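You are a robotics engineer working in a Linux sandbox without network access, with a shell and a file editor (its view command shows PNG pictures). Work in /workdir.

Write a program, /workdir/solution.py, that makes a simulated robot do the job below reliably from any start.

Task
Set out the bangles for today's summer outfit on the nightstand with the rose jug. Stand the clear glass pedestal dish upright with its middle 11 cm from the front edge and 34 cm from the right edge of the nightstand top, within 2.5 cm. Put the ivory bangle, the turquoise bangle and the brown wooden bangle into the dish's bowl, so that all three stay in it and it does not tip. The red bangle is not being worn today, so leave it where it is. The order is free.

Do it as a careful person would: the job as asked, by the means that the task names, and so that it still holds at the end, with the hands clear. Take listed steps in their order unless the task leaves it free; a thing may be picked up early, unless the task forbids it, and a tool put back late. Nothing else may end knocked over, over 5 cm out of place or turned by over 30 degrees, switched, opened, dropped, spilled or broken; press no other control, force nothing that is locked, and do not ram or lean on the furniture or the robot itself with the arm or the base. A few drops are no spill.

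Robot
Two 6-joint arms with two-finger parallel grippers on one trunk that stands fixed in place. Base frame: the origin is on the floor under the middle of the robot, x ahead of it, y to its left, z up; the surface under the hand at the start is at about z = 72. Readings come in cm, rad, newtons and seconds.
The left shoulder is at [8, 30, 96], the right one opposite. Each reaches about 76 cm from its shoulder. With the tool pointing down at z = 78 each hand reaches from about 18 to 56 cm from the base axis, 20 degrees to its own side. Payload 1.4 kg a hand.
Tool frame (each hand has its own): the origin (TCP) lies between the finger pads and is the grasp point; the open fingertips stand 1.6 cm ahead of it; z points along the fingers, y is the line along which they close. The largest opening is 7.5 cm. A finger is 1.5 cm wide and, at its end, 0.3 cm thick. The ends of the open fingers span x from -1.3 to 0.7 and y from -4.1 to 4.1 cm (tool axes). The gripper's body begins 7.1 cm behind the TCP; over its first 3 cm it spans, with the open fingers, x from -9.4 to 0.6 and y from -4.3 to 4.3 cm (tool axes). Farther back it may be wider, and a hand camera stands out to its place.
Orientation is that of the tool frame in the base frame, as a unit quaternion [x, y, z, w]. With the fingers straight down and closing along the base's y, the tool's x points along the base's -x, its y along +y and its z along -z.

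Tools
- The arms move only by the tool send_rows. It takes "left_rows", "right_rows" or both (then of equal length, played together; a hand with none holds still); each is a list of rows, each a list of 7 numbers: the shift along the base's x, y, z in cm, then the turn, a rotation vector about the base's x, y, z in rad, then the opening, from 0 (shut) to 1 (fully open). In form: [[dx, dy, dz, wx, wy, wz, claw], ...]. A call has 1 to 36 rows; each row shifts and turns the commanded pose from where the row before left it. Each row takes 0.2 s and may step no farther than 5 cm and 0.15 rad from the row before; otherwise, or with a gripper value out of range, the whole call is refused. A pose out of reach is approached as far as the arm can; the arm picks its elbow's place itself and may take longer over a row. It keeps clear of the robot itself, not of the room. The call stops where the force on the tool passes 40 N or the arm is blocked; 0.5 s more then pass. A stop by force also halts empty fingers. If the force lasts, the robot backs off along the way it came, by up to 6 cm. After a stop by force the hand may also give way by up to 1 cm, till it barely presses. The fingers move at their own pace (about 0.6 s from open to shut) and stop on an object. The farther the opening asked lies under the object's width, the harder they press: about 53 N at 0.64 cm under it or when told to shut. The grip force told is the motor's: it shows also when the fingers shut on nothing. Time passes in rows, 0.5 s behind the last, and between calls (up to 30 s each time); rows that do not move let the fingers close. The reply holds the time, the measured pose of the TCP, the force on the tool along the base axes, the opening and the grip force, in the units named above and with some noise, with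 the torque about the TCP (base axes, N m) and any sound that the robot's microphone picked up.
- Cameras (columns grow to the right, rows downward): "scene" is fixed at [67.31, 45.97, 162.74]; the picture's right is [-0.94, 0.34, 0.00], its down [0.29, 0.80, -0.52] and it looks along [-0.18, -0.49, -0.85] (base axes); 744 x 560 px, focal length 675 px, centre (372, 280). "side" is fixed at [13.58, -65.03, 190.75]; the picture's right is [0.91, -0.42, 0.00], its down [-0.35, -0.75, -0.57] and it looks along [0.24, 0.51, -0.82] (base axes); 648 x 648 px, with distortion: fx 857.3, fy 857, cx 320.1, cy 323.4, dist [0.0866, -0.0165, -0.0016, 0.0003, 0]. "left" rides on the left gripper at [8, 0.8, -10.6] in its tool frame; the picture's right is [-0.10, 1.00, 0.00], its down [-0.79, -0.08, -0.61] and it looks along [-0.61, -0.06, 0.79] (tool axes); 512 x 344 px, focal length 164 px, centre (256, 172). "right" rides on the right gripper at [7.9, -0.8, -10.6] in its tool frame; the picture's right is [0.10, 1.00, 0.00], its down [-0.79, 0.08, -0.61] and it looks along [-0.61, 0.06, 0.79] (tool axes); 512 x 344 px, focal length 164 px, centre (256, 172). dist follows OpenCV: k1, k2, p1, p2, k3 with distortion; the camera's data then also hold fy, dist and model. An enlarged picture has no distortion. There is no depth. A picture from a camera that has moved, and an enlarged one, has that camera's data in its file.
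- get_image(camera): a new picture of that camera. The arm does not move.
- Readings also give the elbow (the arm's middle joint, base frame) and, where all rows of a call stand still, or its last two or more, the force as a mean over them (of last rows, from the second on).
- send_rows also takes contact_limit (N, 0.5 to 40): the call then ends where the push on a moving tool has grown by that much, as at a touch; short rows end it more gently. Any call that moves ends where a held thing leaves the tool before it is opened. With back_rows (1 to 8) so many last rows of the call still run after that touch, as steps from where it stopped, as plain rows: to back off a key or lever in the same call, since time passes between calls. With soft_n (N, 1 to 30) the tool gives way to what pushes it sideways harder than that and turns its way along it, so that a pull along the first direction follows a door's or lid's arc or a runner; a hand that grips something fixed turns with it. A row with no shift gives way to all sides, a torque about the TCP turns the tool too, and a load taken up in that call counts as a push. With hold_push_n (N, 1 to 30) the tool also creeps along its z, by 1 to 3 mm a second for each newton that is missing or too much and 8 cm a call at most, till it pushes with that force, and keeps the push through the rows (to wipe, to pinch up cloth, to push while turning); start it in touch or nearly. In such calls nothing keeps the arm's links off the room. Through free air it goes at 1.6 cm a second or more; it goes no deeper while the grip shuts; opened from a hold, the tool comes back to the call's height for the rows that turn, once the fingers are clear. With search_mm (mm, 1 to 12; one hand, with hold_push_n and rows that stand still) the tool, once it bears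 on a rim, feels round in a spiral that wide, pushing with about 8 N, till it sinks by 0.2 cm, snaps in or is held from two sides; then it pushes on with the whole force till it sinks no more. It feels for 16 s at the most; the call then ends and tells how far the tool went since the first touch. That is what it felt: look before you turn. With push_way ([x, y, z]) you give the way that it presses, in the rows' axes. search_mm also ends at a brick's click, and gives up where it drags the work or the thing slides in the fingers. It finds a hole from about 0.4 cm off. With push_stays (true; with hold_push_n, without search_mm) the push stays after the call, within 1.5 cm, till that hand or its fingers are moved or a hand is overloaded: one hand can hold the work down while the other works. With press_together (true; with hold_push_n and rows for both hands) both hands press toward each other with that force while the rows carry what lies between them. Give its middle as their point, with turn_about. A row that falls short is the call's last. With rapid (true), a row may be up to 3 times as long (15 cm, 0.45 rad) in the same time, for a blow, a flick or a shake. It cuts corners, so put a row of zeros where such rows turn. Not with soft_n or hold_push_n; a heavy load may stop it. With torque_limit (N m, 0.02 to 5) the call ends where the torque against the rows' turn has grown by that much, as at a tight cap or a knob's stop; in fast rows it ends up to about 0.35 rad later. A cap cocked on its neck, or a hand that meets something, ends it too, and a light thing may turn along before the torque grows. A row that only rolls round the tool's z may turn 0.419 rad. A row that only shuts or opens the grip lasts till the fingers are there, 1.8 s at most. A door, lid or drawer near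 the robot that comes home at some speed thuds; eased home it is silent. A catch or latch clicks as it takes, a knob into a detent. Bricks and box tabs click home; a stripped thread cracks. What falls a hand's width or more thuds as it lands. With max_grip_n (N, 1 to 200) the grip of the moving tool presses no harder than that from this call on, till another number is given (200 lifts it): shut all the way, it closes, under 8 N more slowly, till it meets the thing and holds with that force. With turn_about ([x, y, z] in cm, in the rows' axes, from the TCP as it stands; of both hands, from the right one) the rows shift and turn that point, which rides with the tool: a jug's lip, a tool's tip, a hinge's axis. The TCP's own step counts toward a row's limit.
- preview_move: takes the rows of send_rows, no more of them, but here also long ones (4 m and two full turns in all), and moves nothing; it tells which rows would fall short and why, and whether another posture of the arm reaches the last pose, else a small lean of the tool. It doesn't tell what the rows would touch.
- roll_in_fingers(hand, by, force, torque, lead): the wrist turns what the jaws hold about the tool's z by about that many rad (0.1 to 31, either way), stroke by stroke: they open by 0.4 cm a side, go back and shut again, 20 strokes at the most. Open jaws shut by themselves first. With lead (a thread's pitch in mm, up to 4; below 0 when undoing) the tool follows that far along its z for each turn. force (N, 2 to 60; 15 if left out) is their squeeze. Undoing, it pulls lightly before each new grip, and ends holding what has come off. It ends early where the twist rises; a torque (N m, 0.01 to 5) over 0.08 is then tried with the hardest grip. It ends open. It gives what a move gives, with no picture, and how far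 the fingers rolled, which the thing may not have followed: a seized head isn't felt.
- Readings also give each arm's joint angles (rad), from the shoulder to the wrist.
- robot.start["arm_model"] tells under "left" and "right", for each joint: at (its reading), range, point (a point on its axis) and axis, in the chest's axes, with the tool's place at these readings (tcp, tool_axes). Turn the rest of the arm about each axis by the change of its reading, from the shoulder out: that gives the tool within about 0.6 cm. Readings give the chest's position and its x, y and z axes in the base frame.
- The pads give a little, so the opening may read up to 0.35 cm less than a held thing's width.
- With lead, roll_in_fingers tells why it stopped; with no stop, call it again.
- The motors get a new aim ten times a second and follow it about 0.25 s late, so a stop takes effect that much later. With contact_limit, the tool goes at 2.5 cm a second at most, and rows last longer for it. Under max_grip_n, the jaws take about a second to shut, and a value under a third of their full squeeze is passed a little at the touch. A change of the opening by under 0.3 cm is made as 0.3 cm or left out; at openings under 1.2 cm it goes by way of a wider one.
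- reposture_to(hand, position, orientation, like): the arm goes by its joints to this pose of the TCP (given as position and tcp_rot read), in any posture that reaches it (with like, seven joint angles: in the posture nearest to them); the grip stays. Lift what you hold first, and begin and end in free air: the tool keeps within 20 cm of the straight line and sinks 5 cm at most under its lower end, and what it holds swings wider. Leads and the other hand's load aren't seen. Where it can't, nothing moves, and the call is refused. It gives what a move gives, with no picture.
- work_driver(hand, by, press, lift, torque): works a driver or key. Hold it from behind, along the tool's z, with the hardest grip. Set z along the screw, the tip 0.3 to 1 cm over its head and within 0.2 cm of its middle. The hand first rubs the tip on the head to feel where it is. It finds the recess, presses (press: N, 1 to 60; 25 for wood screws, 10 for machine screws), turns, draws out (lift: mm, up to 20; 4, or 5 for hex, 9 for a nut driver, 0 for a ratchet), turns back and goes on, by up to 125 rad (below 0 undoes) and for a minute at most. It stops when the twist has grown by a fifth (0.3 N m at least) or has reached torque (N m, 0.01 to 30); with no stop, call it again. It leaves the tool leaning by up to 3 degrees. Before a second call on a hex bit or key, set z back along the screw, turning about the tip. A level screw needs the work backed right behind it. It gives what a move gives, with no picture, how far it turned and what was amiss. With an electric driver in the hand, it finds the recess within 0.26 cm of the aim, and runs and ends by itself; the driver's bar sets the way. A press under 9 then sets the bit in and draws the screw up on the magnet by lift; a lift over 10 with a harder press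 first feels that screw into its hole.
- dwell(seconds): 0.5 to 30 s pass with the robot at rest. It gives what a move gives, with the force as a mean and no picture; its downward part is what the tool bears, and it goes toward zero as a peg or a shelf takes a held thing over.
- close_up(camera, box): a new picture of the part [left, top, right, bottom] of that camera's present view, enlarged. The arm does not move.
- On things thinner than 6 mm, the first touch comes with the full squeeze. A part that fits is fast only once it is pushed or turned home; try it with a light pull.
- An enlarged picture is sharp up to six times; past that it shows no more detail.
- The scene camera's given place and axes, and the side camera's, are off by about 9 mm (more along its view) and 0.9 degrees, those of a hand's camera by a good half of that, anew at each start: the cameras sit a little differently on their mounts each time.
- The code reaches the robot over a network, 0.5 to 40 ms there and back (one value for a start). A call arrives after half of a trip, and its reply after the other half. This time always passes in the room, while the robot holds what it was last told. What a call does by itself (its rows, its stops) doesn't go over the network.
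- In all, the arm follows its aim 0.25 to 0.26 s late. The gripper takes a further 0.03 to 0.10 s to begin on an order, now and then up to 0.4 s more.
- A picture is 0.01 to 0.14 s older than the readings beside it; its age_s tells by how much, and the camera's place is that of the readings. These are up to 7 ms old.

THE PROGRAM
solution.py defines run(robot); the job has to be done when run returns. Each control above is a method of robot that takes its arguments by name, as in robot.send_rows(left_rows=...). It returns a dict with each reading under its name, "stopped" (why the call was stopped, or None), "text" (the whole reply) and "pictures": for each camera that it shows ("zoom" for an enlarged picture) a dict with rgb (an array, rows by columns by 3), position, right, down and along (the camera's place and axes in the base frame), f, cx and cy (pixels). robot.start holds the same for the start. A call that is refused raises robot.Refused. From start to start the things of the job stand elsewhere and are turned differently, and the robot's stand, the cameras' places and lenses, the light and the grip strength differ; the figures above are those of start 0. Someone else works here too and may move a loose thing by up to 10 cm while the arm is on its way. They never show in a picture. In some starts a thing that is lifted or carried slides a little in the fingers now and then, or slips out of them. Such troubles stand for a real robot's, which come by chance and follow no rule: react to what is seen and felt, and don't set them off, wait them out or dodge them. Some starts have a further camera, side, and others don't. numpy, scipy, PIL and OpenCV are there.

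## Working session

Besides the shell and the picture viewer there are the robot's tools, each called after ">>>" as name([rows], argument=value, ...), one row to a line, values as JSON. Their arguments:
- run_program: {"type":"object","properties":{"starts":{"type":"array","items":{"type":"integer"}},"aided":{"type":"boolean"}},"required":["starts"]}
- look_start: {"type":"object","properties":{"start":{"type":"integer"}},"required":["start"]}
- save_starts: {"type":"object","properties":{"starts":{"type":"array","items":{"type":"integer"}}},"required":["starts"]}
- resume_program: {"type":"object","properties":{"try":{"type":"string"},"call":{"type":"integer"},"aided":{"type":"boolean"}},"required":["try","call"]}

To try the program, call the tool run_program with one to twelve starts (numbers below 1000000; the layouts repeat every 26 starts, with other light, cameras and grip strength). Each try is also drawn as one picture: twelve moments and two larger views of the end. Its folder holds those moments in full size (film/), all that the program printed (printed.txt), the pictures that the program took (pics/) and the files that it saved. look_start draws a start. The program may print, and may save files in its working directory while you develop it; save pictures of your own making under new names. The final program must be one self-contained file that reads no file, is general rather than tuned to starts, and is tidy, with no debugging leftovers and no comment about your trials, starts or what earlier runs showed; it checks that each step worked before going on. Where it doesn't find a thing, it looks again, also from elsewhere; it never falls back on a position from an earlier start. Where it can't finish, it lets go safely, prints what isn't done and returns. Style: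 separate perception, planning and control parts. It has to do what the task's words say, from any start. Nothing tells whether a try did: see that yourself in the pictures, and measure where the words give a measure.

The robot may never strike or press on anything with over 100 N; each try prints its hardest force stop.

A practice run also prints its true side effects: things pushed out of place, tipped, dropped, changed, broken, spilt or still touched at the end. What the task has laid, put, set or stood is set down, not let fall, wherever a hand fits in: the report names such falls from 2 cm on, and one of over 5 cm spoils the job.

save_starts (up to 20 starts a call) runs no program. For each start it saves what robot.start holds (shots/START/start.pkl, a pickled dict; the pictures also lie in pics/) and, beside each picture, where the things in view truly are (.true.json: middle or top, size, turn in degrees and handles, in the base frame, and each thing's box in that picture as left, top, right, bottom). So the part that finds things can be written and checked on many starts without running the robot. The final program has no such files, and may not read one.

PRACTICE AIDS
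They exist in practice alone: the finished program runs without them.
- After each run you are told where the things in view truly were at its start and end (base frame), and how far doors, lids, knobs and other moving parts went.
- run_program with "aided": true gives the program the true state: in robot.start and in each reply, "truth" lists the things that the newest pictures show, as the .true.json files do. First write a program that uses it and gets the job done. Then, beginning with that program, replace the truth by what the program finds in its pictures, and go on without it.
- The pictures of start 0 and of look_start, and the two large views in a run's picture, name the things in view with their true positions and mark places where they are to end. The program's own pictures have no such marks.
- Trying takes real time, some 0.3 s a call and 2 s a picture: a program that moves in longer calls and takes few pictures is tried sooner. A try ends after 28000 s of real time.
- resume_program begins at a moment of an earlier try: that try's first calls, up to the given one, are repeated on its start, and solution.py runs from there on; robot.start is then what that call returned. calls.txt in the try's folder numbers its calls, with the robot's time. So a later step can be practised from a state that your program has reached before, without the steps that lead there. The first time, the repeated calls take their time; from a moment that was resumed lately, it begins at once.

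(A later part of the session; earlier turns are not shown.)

```bash
cd /workdir/dev; cat inject.json; wc -l src/*.py; cat src/h_hand.py
```

```text
{"142": {"none": ["ivory bangle","wooden bangle"]}, "72": {"none": ["wooden bangle","turquoise bangle"]}, "117": {"dishdrop":[3]}, "118": {"drop":{"turquoise bangle":0.5}}}
  116 src/a_head.py
  106 src/b_view.py
  122 src/c_shapes.py
  150 src/d_fit.py
  158 src/e_survey.py
  241 src/f_kin.py
  420 src/h_hand.py
 1313 total
# ============================================================================ control: one arm

FULL_GAP = 7.5
FRICTION = np.array([3.2, 10, 6.8, 6.5, 4.5, 3.6]) / 1000  # how far each moving joint trails its command
MOST_SAG = 4.5  # how far the tool may fall short of its command in free air
STIFFNESS = 3.0  # the least force with which the tool presses, in N for each cm that it is held back


class Hand:
    """One arm: its readings, how its true pose differs from them, and what it holds."""

    def __init__(self, robot, side):
        self.robot, self.side = robot, side
        self.kinematics = Kinematics(robot.start, side)
        self.take_readings(robot.start)
        self.opening = FULL_GAP
        self.mount = self.read.inverse() @ camera_pose(robot.start["pictures"][side])
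        self.error = Pose()
        self.doubt = 0.05
        self.trail = np.zeros(6)
        self.held = None
        self.out = None
        self.left = 1 if side == "left" else -1
        self.lookout = Pose([35, 23 * self.left, 100], tool_axes(-0.25 * self.left, 0.52))

    def take_readings(self, reply):
        axes = Rotation.from_quat(reply[self.side + "_tcp_rot"]).as_matrix()
        self.read = Pose(reply[self.side + "_position"], axes)
        self.gap = reply[self.side + "_finger_gap"]
        self.force = norm(reply[self.side + "_wrist_force"])

    @property
    def tool(self):
        return Pose(self.read.p + self.error.p, self.error.R @ self.read.R)

    def as_read(self, pose):
        return Pose(pose.p - self.error.p, self.error.R.T @ pose.R)

    def camera(self):
        pose = self.tool @ self.mount
        pose.expect([0.6] * 3 + [self.doubt] * 3)
        return pose

    def adopt(self, camera):
        """Corrects the tool's pose by a fitted pose of the hand's camera."""
        tool = camera @ self.mount.inverse()
        self.error = Pose(tool.p - self.read.p, tool.R @ self.read.R.T)
        self.doubt = 0.025

    def take_up(self, step, pose):
        """The extra step that overcomes the friction of the joints that reverse on the way to pose."""
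        angles = self.kinematics.inverse(self.as_read(pose))
        if angles is None:
            return np.zeros(6)
        jacobian = self.kinematics.forward(angles)[1]
        change, before = np.linalg.lstsq(jacobian, step, rcond=None)[0], self.trail
        self.trail = np.where(np.abs(change) > 0.0015, FRICTION * np.sign(change), before)
        return jacobian @ (self.trail - before)

    def send(self, poses, speed, **options):
        """Sends rows through these poses at speed cm a row; gives the step by which the tool falls short."""
        rows = []
        for last, pose in zip([self.tool, *poses], poses):
            step = last.step_to(pose)
            count = int(max(norm(step[:3]) / speed, norm(step[3:]) / min(0.06 * speed, 0.14))) + 1
            extra = self.take_up(step, pose)
            rows += [extra] * int(extra.any()) + [step / count] * count
        rows = [[*map(float, row), self.opening / FULL_GAP] for row in rows]
        for first in range(0, len(rows), 36):
            reply = self.robot.send_rows(**{self.side + "_rows": rows[first:first + 36]}, **options)
            self.take_readings(reply)
            if reply["stopped"]:
                raise Trouble(reply["stopped"])
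        return self.tool.step_to(poses[-1])

    def ease(self, strain):
        """Takes back a step that the tool has not followed, so that it stops pressing."""
        pose = self.tool
        pose.nudge(-strain * min(1, self.force / STIFFNESS / max(norm(strain[:3]), 0.01)))
        self.send([pose], 1.0)

    def move(self, *poses, speed=1.0, within=1.0):
        """Goes through the poses, and makes up for the soft joints till it is within so much of the last."""
        strain = np.zeros(6)
        for _ in range(6):
            short = self.send(poses, speed)
            strain += short
            if norm(short[:3]) < within:
                return
            if norm(strain[:3]) > MOST_SAG:
                self.ease(strain)
                raise Trouble(f"something holds the {self.side} hand back")
            poses = poses[-1:]

    def lower(self, pose, near):
        """Steps down till the tool no longer follows; gives how far above pose it then is.

        Within near of pose a short halt counts as the touch; higher up it may be the joints' friction.
        """
        step, stuck = 0.25, 0
        while (height := self.tool.p[2] - pose.p[2]) > -1.2 and stuck <= (0.4 if height < near else 1.2):
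            aside = 0.5 * (pose.p - self.tool.p) * [1, 1, 0] * (height > 0.5)
            short = -self.send([self.tool.shifted(aside - step * UP)], 1.0)[2]
            stuck = 0 if short < 0.4 * step else stuck + short
        return height

    def grip(self, opening, **options):
        self.opening = opening
        for _ in range(2):
            self.send([self.tool], 1.0, **options)


# ============================================================================ control: the job

GRIP_FORCE = 30
PINCHED = {DISH: (0.15, 1.1), LIFTED_BANGLE: (0.55, 1.6)}  # the openings at which a thing is held
WIDE, NARROW = 3.6, 1.8  # openings round a wall or a band; the narrow one is for a bowl that is not empty
MOST_TRIES = 6


class Job:
    """Looks, does the next thing that is not done, and looks again."""

    def __init__(self, robot):
        self.robot = robot
        self.scene = Scene()
        self.left, self.right = self.hands = Hand(robot, "left"), Hand(robot, "right")
        self.fixed_cameras = {name: camera_pose(picture) for name, picture in robot.start["pictures"].items()
                              if name in ("scene", "side")}
        for camera in self.fixed_cameras.values():
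            camera.expect([0.6] * 3 + [0.01] * 3)
        self.tries = Counter()

    # ---------------------------------------------------------------------------------- looking

    def view(self, name, camera):
        return View(self.robot.get_image(camera=name)["pictures"][name], camera)

    def zoom(self, name, view, camera, point, radius):
        """An enlarged view of the ball round a point, which is given in the frame of the whole view."""
        pixels = view.project(point + radius * circle(12) @ view.camera.R.T)
        low = np.clip(pixels.min(0), 0, view.size - 40)
        high = np.clip(pixels.max(0), low + 40, view.size)
        box = [int(x) for x in (*low, *high)]
        return View(self.robot.close_up(camera=name, box=box)["pictures"]["zoom"], camera)

    def calibrate(self, hand):
        """Finds the camera's place on the hand from pictures of the fingers, if need be on another background."""
        mounts = []
        for azimuth in (0, 0.5, -0.3):
            hand.move(Pose(hand.lookout.p, turn(azimuth * hand.left * UP) @ hand.lookout.R), speed=3)
            pictures, gaps = [], []
            for opening in (3.2, FULL_GAP):
                hand.grip(opening)
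                pictures.append(self.robot.close_up(camera=hand.side, box=[156, 100, 356, 234])["pictures"]["zoom"])
                gaps.append(hand.gap)
            mounts.append(find_mount(pictures, gaps, hand.mount))
            if mounts[-1][1] > CONFIRMED:
                break
        hand.mount = max(mounts, key=lambda entry: entry[1])[0]
        hand.move(hand.lookout, speed=3)

    def first_survey(self):
        """Brings the hands to their lookouts; surveys also by the start's views and one of the top's corner."""
        pictures = self.robot.start["pictures"]
        views = [View(pictures[name], camera) for name, camera in self.fixed_cameras.items()]
        for hand in self.hands:
            views.append(View(pictures[hand.side], hand.camera()))
            hand.move(Pose([31, 30 * hand.left, 93], tool_axes(0, 0.1)), hand.lookout, speed=3)
            self.calibrate(hand)
        self.survey([*views, self.view_from(self.right, Pose([42, -24, 97], tool_axes(1.2, 0.1)))])

    def view_from(self, hand, pose):
        hand.move(pose, speed=3)
        view = self.view(hand.side, hand.camera())
        hand.move(hand.lookout, speed=3)
        return view

    def survey(self, views=()):
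        """Brings the scene up to date, and looks from other places for what is missing."""
        cameras = {**self.fixed_cameras, **{hand.side: hand.camera() for hand in self.hands}}
        wholes = {name: self.view(name, camera) for name, camera in cameras.items()}
        views = [*views, *wholes.values()]
        self.scene.update(views)
        for hand in self.hands:
            hand.adopt(cameras[hand.side])
        self.search_bowl(wholes)
        for y, azimuth, least in ((12, 0, CONFIRMED), (34, -0.6, LIKELY)):
            if self.scene.missing():
                views += [self.view_from(hand, Pose([34, y * hand.left, 104], tool_axes(azimuth * hand.left, 0.4)))
                          for hand in self.hands]
                self.scene.update(views, least)

    def search_bowl(self, wholes):
        lost = [name for name in self.scene.missing() if name in WORN]
        if lost and "dish" in self.scene.things:
            bowl = self.scene.things["dish"].p + RIM_HEIGHT * UP
            views = [self.zoom(name, view, view.camera, bowl, 8) for name, view in wholes.items()]
            for name in lost:
                self.scene.find_in_bowl(name, views)

    def locate(self, hand):
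        """Corrects the hand's pose by the things that its camera shows; gives that view."""
        whole = self.view(hand.side, hand.camera())
        align(whole, self.scene.things.values())
        hand.adopt(whole.camera)
        return whole

    def look_at(self, hand, name):
        """Measures the hand against a thing; gives the close view."""
        whole, thing = self.locate(hand), self.scene.things[name]
        middle, radius = (thing.p + 7 * UP, 9.5) if name == "dish" else (thing.p, 7)
        close = self.zoom(hand.side, whole, whole.camera, middle, radius)
        if not self.scene.track(name, whole, close):
            raise Trouble(f"the {name} is not where it was")
        hand.adopt(whole.camera)
        return close

    def look_at_load(self, hand):
        """Measures how a held thing sits in the fingers."""
        if not PINCHED[hand.held.shape][0] < hand.gap < PINCHED[hand.held.shape][1]:
            raise Trouble("the fingers do not hold it")
        whole = View(self.robot.start["pictures"][hand.side], hand.mount)
        middle, radius = (hand.held.to_world(7 * UP), 9.5) if hand.held.shape is DISH else (hand.held.p, 7)
        close = self.zoom(hand.side, whole, hand.mount, middle, radius)
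        held = find_held(hand.held, close)
        if held.support(close) < LIKELY:
            raise Trouble("what the fingers hold is not seen")
        hand.held = held

    # ----------------------------------------------------------------------------------- moving

    def opening_for(self, shape):
        return NARROW if shape is DISH and self.scene.in_bowl else WIDE

    def travel(self, hand, pose, speed, rise=8):
        room, body = Room(self.scene), balls(hand.held)
        poses, _, clearance = room.way(body, hand.tool, pose, rise)
        if clearance < min(room.clearance(body, hand.tool.p, hand.tool.R), 0) + LEAST_CLEARANCE:
            raise Trouble(f"the {hand.side} hand has no clear way")
        hand.move(*poses, speed=speed, within=0.6)

    def approach(self, grasp, name, distances):
        """Brings the open fingers toward a thing with a look after each step; gives the corrected grasp pose."""
        self.tries[grasp.key] += 1
        hand, planned = grasp.hand, self.scene.things[name].p
        other = self.left if hand is self.right else self.right
        other.move(other.lookout.shifted([-3, 12 * other.left, 0]), speed=3)
        hand.grip(self.opening_for(self.scene.things[name].shape))
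        self.travel(hand, grasp.take.shifted(distances[0] * grasp.out), 3)
        hand.out = grasp.out
        for distance in (*distances[1:], *distances[-1:] * 4):
            self.look_at(hand, name)
            pose = grasp.take.shifted(self.scene.things[name].p - planned)
            if norm(pose.p - grasp.take.p) > 2:
                raise Trouble(f"the {name} has moved")
            if norm(pose.p + distance * grasp.out - hand.tool.p) < 0.3:
                break
            hand.send([pose.shifted(distance * grasp.out)], 1.0)
        if norm(pose.p + distances[-1] * grasp.out - hand.tool.p) > 0.8:
            raise Trouble(f"the {hand.side} hand does not get to the {name}")
        return pose

    def pinch(self, hand, name, shape, lift):
        hand.grip(0, max_grip_n=GRIP_FORCE)
        if not PINCHED[shape][0] < hand.gap < PINCHED[shape][1]:
            raise Trouble(f"the fingers missed the {name}")
        held = hand.tool.inverse() @ self.scene.things.pop(name)
        hand.held = Thing(shape, held.p, held.R)
        hand.move(hand.tool.shifted(lift * UP), speed=0.6, within=0.3)
        self.look_at_load(hand)

    def set_down(self, hand, place):
        """Lowers the held thing onto the top with its origin at place, and lets go."""
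        pose = placing(hand.tool, hand.held, place)
        hand.move(pose.shifted(1.0 * UP), speed=0.6, within=0.3)
        hand.lower(pose, 0.6)
        self.let_go(hand, self.opening_for(hand.held.shape))

    def let_go(self, hand, opening):
        hand.out = -hand.tool.R[:, 2] if hand.held.shape is DISH else UP
        hand.held = None
        hand.grip(opening)

    def back_off(self, hand):
        if hand.out is not None:
            out, hand.out = hand.out, None
            hand.move(hand.tool.shifted(6 * out), speed=0.8)

    def withdraw(self, hand):
        """Puts down whatever the hand holds, and takes the hand back to its lookout."""
        if hand.held is not None and hand.gap < PINCHED[hand.held.shape][0]:
            self.let_go(hand, self.opening_for(DISH) if hand.held.shape is DISH else NARROW)
        elif hand.held is not None and hand.held.shape is DISH:
            self.set_down(hand, np.r_[(hand.tool @ hand.held).p[:2], TOP_Z])
        elif hand.held is not None:
            place = free_place(self.scene, hand.tool.p)
            self.travel(hand, placing(hand.tool, hand.held, place + 8 * UP), 2)
            self.set_down(hand, place)
        elif hand.opening == 0:
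            hand.grip(self.opening_for(DISH))
        self.back_off(hand)
        if norm(hand.tool.p - hand.lookout.p) > 3:
            self.travel(hand, hand.lookout, 3)
        hand.grip(FULL_GAP)

    def come_clear(self, hand):
        """Withdraws a hand; where it cannot, the hand lowers its load as far as that goes and lets go."""
        if any(self.attempt(self.withdraw, hand) for _ in range(2)):
            return
        if hand.held is not None:
            self.attempt(hand.lower, hand.tool.shifted((TOP_Z - (hand.tool @ hand.held).p[2]) * UP), 0.6)
            self.attempt(self.let_go, hand, NARROW)
        self.attempt(self.withdraw, hand)

    # ------------------------------------------------------------------------------------ steps

    def stand_dish(self, name):
        grasp = plan_dish(self.scene, self.hands, self.tries)
        hand, goal = grasp.hand, self.scene.goal
        self.approach(grasp, name, (10, 6, 4.5, 3, 1.5, 0))
        self.pinch(hand, name, DISH, DISH_LIFT)
        start = placing(hand.tool, hand.held, np.r_[(hand.tool @ hand.held).p[:2], TOP_Z + DISH_LIFT])
        end = placing(grasp.leave, hand.held, goal + DISH_LIFT * UP)
        poses = Room(self.scene).way(balls(hand.held), start, end, 0)[0]
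        for pose, foot in [(pose, (pose @ hand.held).p) for pose in poses]:
            hand.move(placing(pose, hand.held, foot), speed=0.7, within=0.4)
            self.locate(hand)
            self.look_at_load(hand)
        self.set_down(hand, goal)
        self.scene.things[name] = Thing(DISH, goal)

    def take_bangle(self, grasp, name):
        if grasp.hand.lower(self.approach(grasp, name, (8, 4, 1.6)), 0.45) > 0.7:
            raise Trouble(f"the fingers came down on the {name}")
        self.pinch(grasp.hand, name, LIFTED_BANGLE, 2.5)

    def shift_bangle(self, name):
        """Sets a bangle down beside the dish's place, where it is out of the way and in easy reach."""
        place = free_place(self.scene, (self.scene.things[name].p + self.scene.goal) / 2, name)
        grasp = plan_bangle(self.scene, self.hands, self.tries, name, place)
        if grasp is None:
            raise Trouble(f"no hand can take the {name}")
        self.take_bangle(grasp, name)
        self.travel(grasp.hand, placing(grasp.leave, grasp.hand.held, place + 3 * UP), 2)
        self.set_down(grasp.hand, place)

    def lay_bangle(self, name):
        scene = self.scene
        height = max(RIM_HEIGHT - 0.35, scene.pile_height() + BANGLE.tube + 0.35)
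        grasp = plan_bangle(scene, self.hands, self.tries, name, scene.things["dish"].p + height * UP, "dish")
        if grasp is None:
            self.shift_bangle(name)
            return
        self.take_bangle(grasp, name)
        hand = grasp.hand

        def over_bowl(above):
            pose = placing(grasp.leave, hand.held, scene.things["dish"].p + above * UP)
            aside = unit((pose.to_world(hand.held.p) - pose.p) @ pose.R * [0, 1, 0]) @ pose.R.T
            return pose.shifted(0.3 * aside * (above < RIM_HEIGHT))

        hover = max(RIM_HEIGHT, height) + 3
        self.travel(hand, Room(scene).stopover(balls(hand.held), hand.tool, over_bowl(hover), 11), 2, 0)
        for above in (hover, max(RIM_HEIGHT + 1, height + 0.8)):
            self.look_at(hand, "dish")
            self.look_at_load(hand)
            hand.move(over_bowl(above), within=0.3)
        self.look_at(hand, "dish")
        self.look_at_load(hand)
        hand.move(over_bowl(height), speed=0.5, within=0.25)
        self.let_go(hand, hand.gap + 0.8)
        self.back_off(hand)
        if not scene.find_in_bowl(name, [self.look_at(hand, "dish")]):
            raise Trouble(f"the {name} is not seen in the bowl")

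    def open_steps(self):
        """The steps that can be done now, each with the thing that it moves."""
        scene = self.scene
        if any(name in STANDING for name in scene.missing()):
            return []
        lying = sorted((name for name in WORN if name in scene.things), key=self.tries.__getitem__)
        if scene.dish_error() < (2.1 if scene.in_bowl or self.tries["dish"] > 2 else 1.2):
            todo = [(self.lay_bangle, name) for name in lying]
        else:
            todo = [(self.shift_bangle, name) for name in lying if norm(scene.things[name].p - scene.goal) < 9.5]
            todo = todo or [(self.stand_dish, "dish")]
        return [(action, name) for action, name in todo if self.tries[name] < MOST_TRIES]

    def not_done(self):
        scene = self.scene
        things = [f"the {name} was not found" for name in scene.missing()]
        things += [f"the {name} is not in the bowl" for name in WORN if name in scene.things]
        if "dish" in scene.things and "nightstand" in scene.things and scene.dish_error() > 2.5:
            things.append(f"the dish stands {scene.dish_error():.1f} cm from its place")
        return things

    def attempt(self, action, *arguments):
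        try:
            action(*arguments)
            return True
        except (Trouble, self.robot.Refused) as trouble:
            print("Trouble:", trouble)
            return False

    def work(self):
        self.attempt(self.first_survey)
        while todo := self.open_steps():
            action, name = todo[0]
            self.tries[name] += 1
            self.attempt(action, name)
            for hand in sorted(self.hands, key=lambda hand: hand.opening):
                self.come_clear(hand)
            self.attempt(self.survey)


def run(robot):
    job = Job(robot)
    job.work()
    print("Not done: " + "; ".join(job.not_done()) if job.not_done() else "Done.")
```

```bash
cd /workdir/dev; cat src/d_fit.py; cat h11.py
```

```text
# ========================================================================= perception: fitting

class Thing(Pose):
    """A shape at a pose."""

    def __init__(self, shape, p=(0, 0, 0), R=None, spread=None):
        super().__init__(p, R, spread)
        self.shape = shape

    def outline(self, view):
        points, normals = self.shape.outline(self.to_own(view.camera.p))
        return self.to_world(points), normals @ self.R.T

    def edges(self, view, reach):
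        """Its outline in a view, the measured offsets from it, their quality and their error."""
        points, normals = self.outline(view)
        error = np.hypot(self.shape.slack, 0.5 * view.cm_per_pixel(points.mean(0)))
        offsets, quality = view.measure_edges(self.shape.channel, points, normals, max(reach, 3 * error))
        return points, normals, offsets, quality, error

    def support(self, view):
        """The share of its outline that the view confirms."""
        _, _, offsets, quality, error = self.edges(view, 0)
        return float(np.mean(quality * np.exp(-0.5 * (offsets / (1.3 * error)) ** 2)))

    def confirmation(self, views):
        """Its support from the two cameras that show it best."""
        supports = {view.camera: self.support(view) for view in sorted(views, key=self.support)}
        return np.prod(sorted(supports.values())[-2:]) ** 0.5


class Sight:
    """The line along which a camera saw the middle of a thing."""

    def __init__(self, camera, point):
        self.camera, self.way = camera, unit(camera.to_own(point))


def miss(thing, sight, _):
    """Like Thing.edges, for how far a line of sight passes from a thing's middle."""
    side = unit(np.cross(sight.way, [1, 0, 0]))
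    normals = np.stack([side, np.cross(sight.way, side)]) @ sight.camera.R.T
    return np.tile(thing.p, (2, 1)), normals, normals @ (sight.camera.p - thing.p), np.ones(2), 0.25


def fit(sightings, reaches, cameras=True, measure=Thing.edges):
    """Moves the loose ones among the things and cameras till the outlines lie on the pictures' edges.

    sightings is a list of (thing, view); reaches tells how far each round looks for edges.
    """
    poses = [thing for thing, _ in sightings] + [view.camera for _, view in sightings if cameras]
    loose = list(dict.fromkeys(pose for pose in poses if pose.spread is not None))
    if not loose:
        return
    firmness = np.concatenate([pose.spread for pose in loose]) ** -2.0
    for reach in reaches:
        rows, data = [], []
        for thing, view in sightings:
            points, normals, offsets, quality, error = measure(thing, view, reach)
            block = np.zeros((len(points), len(loose), 6))
            for pose, sign in ((thing, 1), (view.camera, -1)):
                if pose in loose:
                    block[:, loose.index(pose)] = sign * np.hstack([normals, np.cross(points - pose.p, normals)])
            rows.append(block.reshape(len(points), -1))
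            data.append(np.stack([offsets, quality, np.full(len(points), error)]))
        rows, (offsets, quality, error) = np.concatenate(rows), np.concatenate(data, 1)
        pull = firmness * np.concatenate([pose.deviation() for pose in loose])
        step = np.zeros(len(firmness))
        for width in (0.8, 0.5, 0.3, 0.2):
            scale = np.maximum(width * reach, 2 * error)
            weighted = rows.T * (0.5 * quality / error ** 2 / (1 + ((offsets - rows @ step) / scale) ** 2) ** 2)
            step = np.linalg.solve(weighted @ rows + np.diag(firmness), weighted @ offsets - pull)
        for pose, part in zip(loose, step.reshape(-1, 6)):
            pose.nudge(part)


def search(shape, views, places, axes, spread, slop, count, pivot=(0, 0, 0)):
    """Tries a shape at all places and with all axes; gives the best tries, fitted, the best first.

    pivot is the point of the shape that is put at the places; slop is about their spacing.
    """
    scores = np.zeros((len(axes), len(places)))
    cells = np.unique((places - places.min(0)) // 8, axis=0, return_inverse=True)[1].ravel()
    for view in views:
        blur = slop / view.cm_per_pixel(places.mean(0))
        for cell, k in np.ndindex(cells.max() + 1, len(axes)):
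            block = places[cells == cell]
            points, normals = Thing(shape, block.mean(0) - axes[k] @ pivot, axes[k]).outline(view)
            outlines = points + (block - block.mean(0))[:, None]
            scores[k, cells == cell] += view.meet_edges(shape.channel, blur, outlines, normals)
    found = []
    for _ in range(count):
        k, at = np.unravel_index(scores.argmax(), scores.shape)
        scores[:, norm(places - places[at]) < 4 * slop] = -np.inf
        found.append(Thing(shape, places[at] - axes[k] @ pivot, axes[k], spread))
        fit([(found[-1], view) for view in views], slop * np.array([1.6, 1.2, 0.8, 0.6]), cameras=False)
    return sorted(found, key=lambda thing: -sum(map(thing.support, views)))


def align(view, things):
    """Corrects a view's camera by things whose places are known."""
    camera, span = view.camera, 2.5 * view.camera.spread[3]
    vectors = grid(steps(span, span / 6), steps(span, span / 6), steps(span, span / 3)) @ camera.R.T
    turns, scores = turn(vectors), -0.5 * (norm(vectors) / span) ** 2
    for thing in things:
        points, normals = thing.outline(view)
        outlines = (points - camera.p) @ turns + camera.p
        scores += len(points) * view.meet_edges(thing.shape.channel, 0.12 * span * view.f[0], outlines, normals)
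    camera.R = turns[scores.argmax()] @ camera.R
    fit([(thing, view) for thing in things], (1.2, 0.8, 0.6, 0.4))


def find_mount(pictures, gaps, nominal):
    """Where a hand's camera truly sits in the tool's frame, and how well the fingers confirm that."""
    mount = Pose(nominal.p, nominal.R, [0.6] * 3 + [0.005] * 3)
    sightings = [(Thing(Fingers(gap)), View(picture, mount)) for picture, gap in zip(pictures, gaps)]
    shifts = grid(steps(1.5, 0.1), steps(1.5, 0.1), steps(2.4, 0.16)) @ mount.R.T
    scores = np.zeros(len(shifts))
    for fingers, view in sightings:
        points, normals = fingers.outline(view)
        blur = 0.08 / view.cm_per_pixel(fingers.p)
        scores += np.concatenate([view.meet_edges("any", blur, points - part[:, None], normals)
                                  for part in np.array_split(shifts, 30)])
    mount.p = mount.p + shifts[scores.argmax()]
    fit(sightings, (0.3, 0.2, 0.15, 0.15))
    return Pose(mount.p, mount.R), min(fingers.support(view) for fingers, view in sightings)


GRIP = np.array([0, 0, 1.0])  # the middle of a pinch, in the tool's frame
# How far a held thing can slide between the pads: downward, and along its rim.
SLIDES = {DISH: (np.arange(0, 2.1, 0.25), steps(0.6, 0.3)), LIFTED_BANGLE: (steps(1.2, 0.3), steps(1.2, 0.3))}


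def find_held(thing, view):
    """A held thing as it now sits in the fingers. It and the view's camera are in the tool's frame.

    A ring that is tipped the other way looks much the same, so a larger turn needs clearer evidence.
    """
    same = Thing(thing.shape, thing.p, thing.R, [0.1] * 3 + [0.03] * 3)
    fit([(same, view)], (0.3, 0.2, 0.2))
    merits, pivot = {same: same.support(view)}, thing.to_own(GRIP)
    down, across = unit(-thing.R[:, 2] * [1, 0, 1]), [0, 1, 0]
    places = GRIP + grid(*SLIDES[thing.shape], steps(0.3, 0.3)) @ [down, np.cross(down, across), across]
    for axes in (thing.R @ leans(limit, 0.12) for limit in (0.12, 0.6)):
        for slid in search(thing.shape, [view], places, axes, [0.5] * 3 + [0.1] * 3, 0.2, 3, pivot):
            if norm(slid.to_world(pivot) - places).min() < 0.4:
                merits[slid] = slid.support(view) / (1.15 + 0.75 * norm(turn_vector(slid.R @ same.R.T)))
    return max(merits, key=merits.get)


# chained replay of the dish's held looks, against the truth
import rec, lib, numpy as np, sys, glob
from lib import *
np.set_printoptions(precision=2,suppress=True,linewidth=200)
rows=[]
for d in sorted(sum((glob.glob('/workdir/runs/'+g) for g in sys.argv[2:]),[]))[int(sys.argv[1])::2]:
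    cur=None; last=0; seq=[]
    for f in sorted(glob.glob(d+'/rec_held_*')):
        n=int(f[-7:-4])
        if n>200: break
        r=rec.load(f); t,v=r['args']
        if t.shape is not DISH: continue
        fresh=n-last>15; last=n
        cur=find_held(t if fresh else cur,v)
        if fresh: first=cur; g0=r['gap']
        T=r['truth']['glass pedestal dish']; w=r['tool']@cur; e=w.to_world(6.4*UP)-T['centre']
        slide=norm(cur.to_world(first.to_own(GRIP))-GRIP); lean=np.degrees(np.arccos(min(1,cur.R[:,2]@first.R[:,2])))
        rows.append((norm(e[:2]),e[2],np.degrees(w.tilt())-T['tilt'],cur.support(v),slide,lean,g0-r['gap']))
        if norm(e[:2])>1.3 or abs(e[2])>0.5 or abs(rows[-1][2])>5 or slide>0.45 or lean>5 or g0-r['gap']>0.06 or rows[-1][3]<0.35: print(f[14:-4].replace('rec_held_',''),np.array(rows[-1]),flush=True)
print(len(rows)); print(np.percentile(rows,[1,10,50,90,99],axis=0))
```

```bash
cd /workdir/dev; cat src/f_kin.py; cat src/c_shapes.py
```

```text
# ==================================================================================== planning

DISH_LIFT = 1.4
LEAST_CLEARANCE = -0.5  # the balls that stand for the hand are that much larger than it
HEELS = np.array([[-9.4, -4.3, -7.1], [-9.4, 4.3, -7.1]])  # the corners of the gripper that dip as it leans out


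def tool_axes(azimuth, pitch):
    """The tool's axes when it points down and leans out toward azimuth by pitch."""
    z = np.sin(pitch) * heading(azimuth) - np.cos(pitch) * UP
    y = heading(azimuth + np.pi / 2)
    return np.stack([np.cross(y, z), y, z], 1)


def upright(tool, held):
    """The least turn of the tool's axes with which a held thing is level."""
    normal = (tool @ held).R[:, 2]
    axis = np.cross(normal * np.sign(normal[2]), UP)
    return turn(unit(axis) * np.arcsin(min(norm(axis), 1))) @ tool.R


def placing(tool, held, place):
    """The pose, turned about as tool is, that holds a thing's origin at place, level as far as the top allows."""
    for back in np.arange(0, 1, 0.05):
        axes = upright(tool, held) @ turn([0, back, 0])
        pose = Pose(place - axes @ held.p, axes)
        if pose.to_world(HEELS)[:, 2].min() > TOP_Z + 0.8:
            break
    return pose


class Kinematics:
    """An arm's joints, from the model that the robot tells."""

    def __init__(self, start, side):
        model = start["arm_model"][side]
        chest = Pose(start["chest position"], np.array(start["chest axes"]).T)
        live = [i for i, (low, high) in enumerate(model["range"]) if high > low]
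        self.rest = np.array(model["at"])[live]
        self.range = np.array(model["range"])[live] + [0.06, -0.06]
        self.points = chest.to_world(np.array(model["point"])[live])
        self.axes = unit(np.array(model["axis"])[live] @ chest.R.T)
        self.tool = chest @ Pose(model["tcp"], Rotation.from_matrix(np.array(model["tool_axes"]).T).as_matrix())
        self.base = self.points[0]

    def forward(self, angles):
        """The tool's pose, and how it shifts and turns with each joint."""
        link, points, axes = Pose(), [], []
        for point, axis, rotation in zip(self.points, self.axes, turn(self.axes * (angles - self.rest)[:, None])):
            points.append(link.to_world(point))
            axes.append(link.R @ axis)
            link = link @ Pose(point - rotation @ point, rotation)
        tool = link @ self.tool
        return tool, np.hstack([np.cross(axes, tool.p - points), axes]).T

    def inverse(self, pose):
        """Joint angles for a pose, or None where it is out of reach."""
        angles, weights = self.rest, np.repeat([1, 20], 3)
        for _ in range(30):
            tool, jacobian = self.forward(angles)
            error, jacobian = weights * tool.step_to(pose), weights[:, None] * jacobian
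            if norm(error) < 0.05:
                return angles
            step = np.linalg.solve(jacobian.T @ jacobian + np.eye(len(angles)), jacobian.T @ error)
            angles = np.clip(angles + step * min(1, 0.4 / np.abs(step).max()), *self.range.T)
        return None

    def reaches(self, pose, spare):
        """Whether a pose is in reach, with so much to spare for the soft joints."""
        farther = spare * (heading(bearing(pose.p - self.base)) + UP)
        return self.inverse(pose.shifted(farther)) is not None and self.inverse(pose) is not None


# Balls (x, y, z, radius) that fill the half open hand, its wrist and its camera, in the tool's frame.
HAND_BALLS = np.array(
    [(x, way * y, z, radius) for way in (1, -1) for x, y, z, radius in (
        (0, 1.8, 0.8, 1.0), (-0.9, 1.8, -1.5, 1.8), (-1.8, 2.2, -4.6, 2.6), (-6.0, 2.2, -5.4, 2.6),
        (-1.6, 2.2, -8.6, 2.8), (-7.2, 2.2, -8.6, 2.8))]
    + [(-4.3, 0, -12, 3.6), (-4.3, 0, -16, 3.6), (-4.3, 0, -21, 4.8), (-9.5, 0, -20.5, 5),
       (3.5, 0, -12, 1.8), (8.8, 0, -11.6, 2.6)])
LOAD_POINTS = {DISH: lathe([(RIM_RADIUS, RIM_HEIGHT), (3.5, 9.7), (3.15, 0)], 14),
               LIFTED_BANGLE: lathe([(BANGLE.radius + BANGLE.tube, -0.3)], 14)}


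def balls(held=None):
    """The hand's balls, with those of a thing that it holds."""
    if held is None:
        return HAND_BALLS
    points = held.to_world(LOAD_POINTS[held.shape])
    return np.vstack([HAND_BALLS, np.c_[points, np.full(len(points), 0.3)]])


class Room:
    """How far each place is from the things on the top and from the wall behind them."""
    CELL, LOW, SIZE = 0.75, np.array([12, -66, 70.0]), np.array([110, 176, 76])
    MARGIN = 4.0

    def __init__(self, scene, *without):
        random = np.random.default_rng(0)
        free, wall = np.ones(self.SIZE, bool), 0
        for name, thing in scene.things.items():
            for corners in thing.shape.bulk:
                ends = corners[random.integers(len(corners), size=(2, 3000))]
                points = thing.to_world(strokes(*ends, 12)[0])
                cells = np.clip(np.round((points - self.LOW) / self.CELL).astype(int), 0, self.SIZE - 1)
                wall = max(wall, cells[:, 0].max() + 4)
                if name not in without:
                    free[tuple(cells.T)] = False
        free[min(wall, self.SIZE[0] - 1):] = False
        self.distances = self.CELL * ndimage.distance_transform_edt(free)

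    def distance(self, points):
        cells = np.moveaxis((points - self.LOW) / self.CELL, -1, 0)
        return ndimage.map_coordinates(self.distances, cells, order=1, mode="nearest")

    def clearance(self, body, places, axes):
        return (self.distance(places[..., None, :] + body[:, :3] @ np.swapaxes(axes, -1, -2)) - body[:, 3]).min(-1)

    def crowding(self, clearance):
        return np.maximum(self.MARGIN - clearance, 0) ** 2 + 20 * np.maximum(1 - clearance, 0)

    def hidden(self, thing, eye):
        """The share of a thing's outline that other things hide from eye."""
        points = thing.to_world(thing.shape.outline(thing.to_own(eye))[0])
        return np.mean(self.distance(np.linspace(eye[None], points, 40)).min(0) < 0.4)

    def way(self, body, start, end, rise):
        """Poses that lead from start to end clear of the things, with the way's cost and least clearance.

        The way stays between the heights of its ends, or at most rise above them.
        """
        low, high = np.minimum(start.p, end.p) - [4, 14, 0], np.maximum(start.p, end.p) + [2, 14, rise]
        lattice = grid(*(np.linspace(a, b, round((b - a) / 1.2) + 1) for a, b in zip(low, high)))
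        places = np.vstack([start.p, end.p, lattice])
        behind, ahead = norm(places - start.p) + 1e-6, norm(places - end.p)
        axes = turn((behind / (behind + ahead))[:, None] * turn_vector(end.R @ start.R.T)) @ start.R
        clearance = self.clearance(body, places, axes)
        links = cKDTree(places).query_pairs(2.8, output_type="ndarray").T
        efforts = norm(places[links[0]] - places[links[1]]) * (1 + self.crowding(clearance)[links].mean(0)) + 0.1
        graph = sparse.csr_matrix((efforts, links), shape=(len(places),) * 2)
        costs, before = dijkstra(graph, directed=False, indices=0, return_predecessors=True)
        back = [1]
        while back[-1] != 0:
            back.append(before[back[-1]])
        return [Pose(places[i], axes[i]) for i in reversed(back[:-1:2])], costs[1], clearance[back].min()

    def stopover(self, body, start, end, distance):
        """A pose at a distance beside end, on the side of start as far as the things allow."""
        places = end.p + distance * circle(36)
        costs = self.crowding(self.clearance(body, places, end.R)) + norm((places - start.p)[:, :2])
        return Pose(places[costs.argmin()], end.R)


class Grasp:
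    """A hand's plan for one thing: its pose at taking and at leaving it, and the way out of the first."""

    def __init__(self, key, hand, take, leave, out, cost):
        self.key, self.hand, self.take, self.leave, self.out, self.cost = key, hand, take, leave, out, cost


def dish_grasps(scene, hand):
    """Pinches of the rim at a side, with the fingers flat on the bowl's wall."""
    dish, base = scene.things["dish"], hand.kinematics.base
    depth = 1.3 if scene.in_bowl else 1.9
    radial = bearing(dish.p - base)
    for around, lean, way in grid([0.6, 0.8, 1.0, 1.2, 1.4], [0.35, 0.6, 0.85, 1.1], [1, -1]):
        outward = heading(radial + np.pi + way * around)
        down = -np.cos(WALL_SLOPE) * outward - np.sin(WALL_SLOPE) * UP
        y = way * (np.cos(WALL_SLOPE) * UP - np.sin(WALL_SLOPE) * outward)
        z = np.cos(lean) * down + np.sin(lean) * way * np.cross(UP, outward)
        tips = dish.p + (RIM_RADIUS - 0.13) * outward + (RIM_HEIGHT - 0.1) * UP + depth * down
        take = Pose(tips - 1.6 * z, np.stack([np.cross(y, z), y, z], 1))
        swing = turn((bearing(scene.goal - base) - radial) * UP)
        leave = Pose(scene.goal + swing @ (take.p - dish.p), swing @ take.R)
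        cost = 4 * abs(around - 1) + 8 * abs(lean - 0.5) + 15 * (lean > 1)
        yield Grasp(("dish", hand.side, around, lean, way), hand, take, leave, -z, cost)


def bangle_grasps(scene, hand, name, place):
    """Pinches of the band at a side, with one finger inside and the tips on the top."""
    ring, base = scene.things[name], hand.kinematics.base
    for pitch, aside, way in grid([0.3, 0.42, 0.54, 0.66], steps(0.8, 0.4), [1, -1]):
        poses = []
        for middle, azimuth in ((ring.p, bearing(ring.p - base) + aside), (place, bearing(place - base))):
            axes = tool_axes(azimuth, pitch)
            height = 0.5 * np.sin(pitch) + 1.6 * np.cos(pitch) - BANGLE.tube
            poses.append(Pose(middle + way * BANGLE.radius * axes[:, 1] - 0.5 * heading(azimuth) + height * UP, axes))
        cost = 12 * abs(pitch - 0.3) + 4 * abs(aside) + 0.2 * norm(ring.p - base)
        yield Grasp((name, hand.side, pitch, aside, way), hand, *poses, UP, cost)


def workable(grasps, tries, taking, leaving, count):
    """The best few grasps that are in reach and keep clear; taking and leaving are rooms."""
    rated = []
    for grasp in grasps:
        poses = [(room, pose.shifted(back * grasp.out))
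                 for room, pose in ((taking, grasp.take), (leaving, grasp.leave)) for back in (0, 4, 8)]
        clearance = np.array([room.clearance(HAND_BALLS, pose.p, pose.R) for room, pose in poses])
        if clearance.min() > 0:
            grasp.cost += taking.crowding(clearance).sum() + 3 * tries[grasp.key] ** 2
            rated.append((grasp, [pose for _, pose in poses]))
    rated.sort(key=lambda entry: entry[0].cost)
    found = []
    for spare in (2, 0.5):
        found = found or list(islice((grasp for grasp, poses in rated if all(
            grasp.hand.kinematics.reaches(grasp.hand.as_read(pose), spare) for pose in poses)), count))
    return found


def plan_dish(scene, hands, tries):
    room, dish = Room(scene, "dish"), scene.things["dish"]
    grasps = [grasp for hand in hands for grasp in dish_grasps(scene, hand)]
    rated = []
    for grasp in workable(grasps, tries, room, room, 6):
        held = grasp.take.inverse() @ dish
        _, cost, clearance = room.way(balls(Thing(DISH, held.p, held.R)), grasp.take.shifted(DISH_LIFT * UP),
                                      grasp.leave.shifted(DISH_LIFT * UP), 0)
        if clearance > LEAST_CLEARANCE:
            hidden = room.hidden(dish, (grasp.take.shifted(4 * grasp.out) @ grasp.hand.mount).p)
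            rated.append((grasp.cost + 0.3 * cost + 150 * hidden ** 2, grasp))
    if not rated:
        raise Trouble("no hand can take the dish to its place")
    return min(rated, key=lambda entry: entry[0])[1]


def plan_bangle(scene, hands, tries, name, place, *within):
    """The best grasp for taking a bangle to place, which may lie within a thing; None if there is none."""
    grasps = [grasp for hand in hands for grasp in bangle_grasps(scene, hand, name, place)]
    found = workable(grasps, tries, Room(scene, name), Room(scene, name, *within), 1)
    return found[0] if found else None


def free_place(scene, near, *without):
    """Where a bangle can lie, close to near and out of the way of the dish."""
    width = max(scene.things["nightstand"].to_own(thing.p)[1] for thing in scene.things.values())
    places = scene.on_top(grid(np.arange(6, 17.0), np.arange(7, width + 1))) + BANGLE.tube * UP
    room = Room(scene, *without)
    tight = np.maximum(7 - room.distance(places), 0) + np.maximum(14 - norm(places - scene.goal), 0)
    return places[(20 * tight + norm((places - near)[:, :2])).argmin()]


# ========================================================================== perception: shapes
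# outline(eye) gives the points of a shape's edges as seen from eye, and normals that are square
# to the lines of sight and point to the darker side (zero for an edge that is not to be sought).
# slack is how exact the outline is, and bulk lists the convex parts that the shape fills. All is
# in the shape's own frame.

def strokes(starts, ends, count):
    """Points spread along straight lines, and the lines' directions there."""
    runs = np.subtract(ends, starts)
    share = ((np.arange(count) + 0.5) / count)[:, None, None]
    return (starts + share * runs).reshape(-1, 3), np.tile(runs, (count, 1))


def sight_normals(points, tangents, toward, eye):
    normals = unit(np.cross(tangents, points - eye))
    return normals * np.sign((normals * toward).sum(-1, keepdims=True))


def lathe(profile, count=48):
    """The corners of a turned body, from its (radius, height) pairs."""
    return np.concatenate([radius * circle(count) + height * UP for radius, height in profile])


def octagon(depths, half, low, high, cut):
    """The corners of an octagonal slab in a photo frame that leans back along x."""
    side = [(half - cut, low), (half, low + cut), (half, high - cut), (half - cut, high)]
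    corners = [(depth, way * y, z) for depth in depths for y, z in side for way in (1, -1)]
    return np.array(corners) @ turn([0, 0.208, 0]).T + 0.27 * UP


class Solid:
    """A shape of convex parts, each as its corners, a number of outline points and 1 if pale, -1 if dark."""
    channel = "pale"

    def __init__(self, slack, parts, unseen=()):
        self.slack, self.parts = slack, parts
        self.bulk = [corners for corners, _, _ in parts] + list(unseen)

    def outline(self, eye):
        return tuple(map(np.concatenate, zip(*(self.part_outline(eye, *part) for part in self.parts))))

    @staticmethod
    def part_outline(eye, corners, count, shade):
        middle = corners.mean(0)
        sight = unit(middle - eye)
        side = unit(np.cross(sight, UP + [1e-3, 0, 0]))
        seen = (corners - eye) @ np.stack([side, np.cross(sight, side), sight], 1)
        flat = seen[:, :2] / np.maximum(seen[:, 2:], 0.5)
        loop = cv2.convexHull(flat.astype(np.float32), returnPoints=False).ravel()
        loop = np.r_[loop, loop[0]]
        lengths = np.r_[0, np.cumsum(norm(np.diff(flat[loop], axis=0)))]
        at = np.interp((np.arange(count) + 0.5) / count * lengths[-1], lengths, np.arange(len(loop)))
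        starts = corners[loop[at.astype(int)]]
        runs = corners[loop[at.astype(int) + 1]] - starts
        points = starts + runs * (at % 1)[:, None]
        return points, sight_normals(points, runs, shade * (points - middle), eye)


class Torus:
    """A bangle; its origin is its middle."""
    slack = 0.06

    def __init__(self, radius, tube, channel):
        self.radius, self.tube, self.channel = radius, tube, channel
        self.bulk = [lathe([(radius + tube, -tube), (radius + tube, tube)])]

    def outline(self, eye):
        radial = circle(40)
        core = self.radius * radial
        normals = unit(np.cross(np.cross(UP, radial), eye - core))
        normals = np.concatenate([normals, -normals])
        return np.concatenate([core, core]) + self.tube * normals, normals


class Corner:
    """The front and the right edge of the nightstand's top; they run along its y and its x.

    The right edge counts only from over the top: from outside, the moulding under it looks the same.
    """
    channel, slack, bulk = "pale", 0.15, []
    MOULDING = 0.3

    def outline(self, eye):
        front = strokes([[-self.MOULDING, 2, 0]], [[-self.MOULDING, 66, 0]], 48)
        right = strokes([[2, 0, 0]], [[36, 0, 0]], 32)
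        points, tangents = map(np.concatenate, zip(front, right))
        counts = np.repeat([True, eye[1] > 0], (48, 32))
        return points, counts[:, None] * sight_normals(points, tangents, [20, 30, 0] - points, eye)


class Fingers:
    """The edges of the two fingers in the tool's frame, at one opening."""
    channel, slack = "any", 0.04
    LINES = ([[0.85, 0.17, 1.38], [0.84, 0.61, -1.39], [0.87, 2.0, -4.88]],
             [[0.66, -0.1, 0.0], [0.58, 0.4, -5.2]],
             [[-0.4, 0.0, 1.3], [-1.64, 0.01, 0.53], [-2.87, 0.07, -1.43]])

    def __init__(self, gap):
        pieces = np.array([pair for line in self.LINES for pair in zip(line, line[1:])]) + [0, gap / 2, 0]
        pieces = np.concatenate([pieces, pieces * [1, -1, 1]])
        self.points, self.tangents = strokes(pieces[:, 0], pieces[:, 1], 10)

    def outline(self, eye):
        return self.points, unit(np.cross(self.tangents, self.points - eye))


CORNER = Corner()
RIM_RADIUS, RIM_HEIGHT, WALL_SLOPE = 5.38, 12.79, 1.01
BOWL = [(1.2, 7.83), (1.72, 8.1), (2.24, 8.46), (2.77, 8.92), (3.29, 9.48), (3.81, 10.14), (4.33, 10.91),
        (4.86, 11.79), (RIM_RADIUS, RIM_HEIGHT)]
DISH = Solid(0.08, [(lathe(BOWL), 56, 1), (lathe([(3.15, 0), (3.15, 0.44)]), 40, 1)], [lathe([(1, 0), (1, 8)])])
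PHOTO_FRAME = Solid(0.15, [(octagon((0, 1.27), 7.25, 0, 18.93, 3.4), 48, 1),
                           (octagon((0.52,), 3.9, 3.46, 15.47, 1.53), 24, -1)],
                    [np.array([(x, y, z) for x, z in ((1.5, 0), (9.5, 0), (4, 13)) for y in (-2, 2)])])
JUG = Solid(0.2, [(lathe([(2.8, 0.3), (4.8, 2.5), (5.7, 4.5), (5.25, 6.5), (4.15, 8.5)]), 40, 1),
                  (lathe([(4.42, 14.0)]), 24, -1)], [lathe([(4.2, 8.5), (5.5, 14), (3, 16.5)])])
LAMP = Solid(0.2, [(lathe([(5.15, 0.2), (6.85, 2.5), (7.25, 5.5), (6.73, 8.5), (5.42, 11.5), (2.9, 14.5)]), 40, 1),
                   (lathe([(8.7, 17.55), (8.25, 34.8)]), 48, 1)])
BANGLE, LIFTED_BANGLE = Torus(3.35, 0.55, "vivid"), Torus(3.35, 0.55, "any")
BANGLES = {**dict.fromkeys(WORN, BANGLE), "red bangle": Torus(3.56, 0.65, "vivid")}
```

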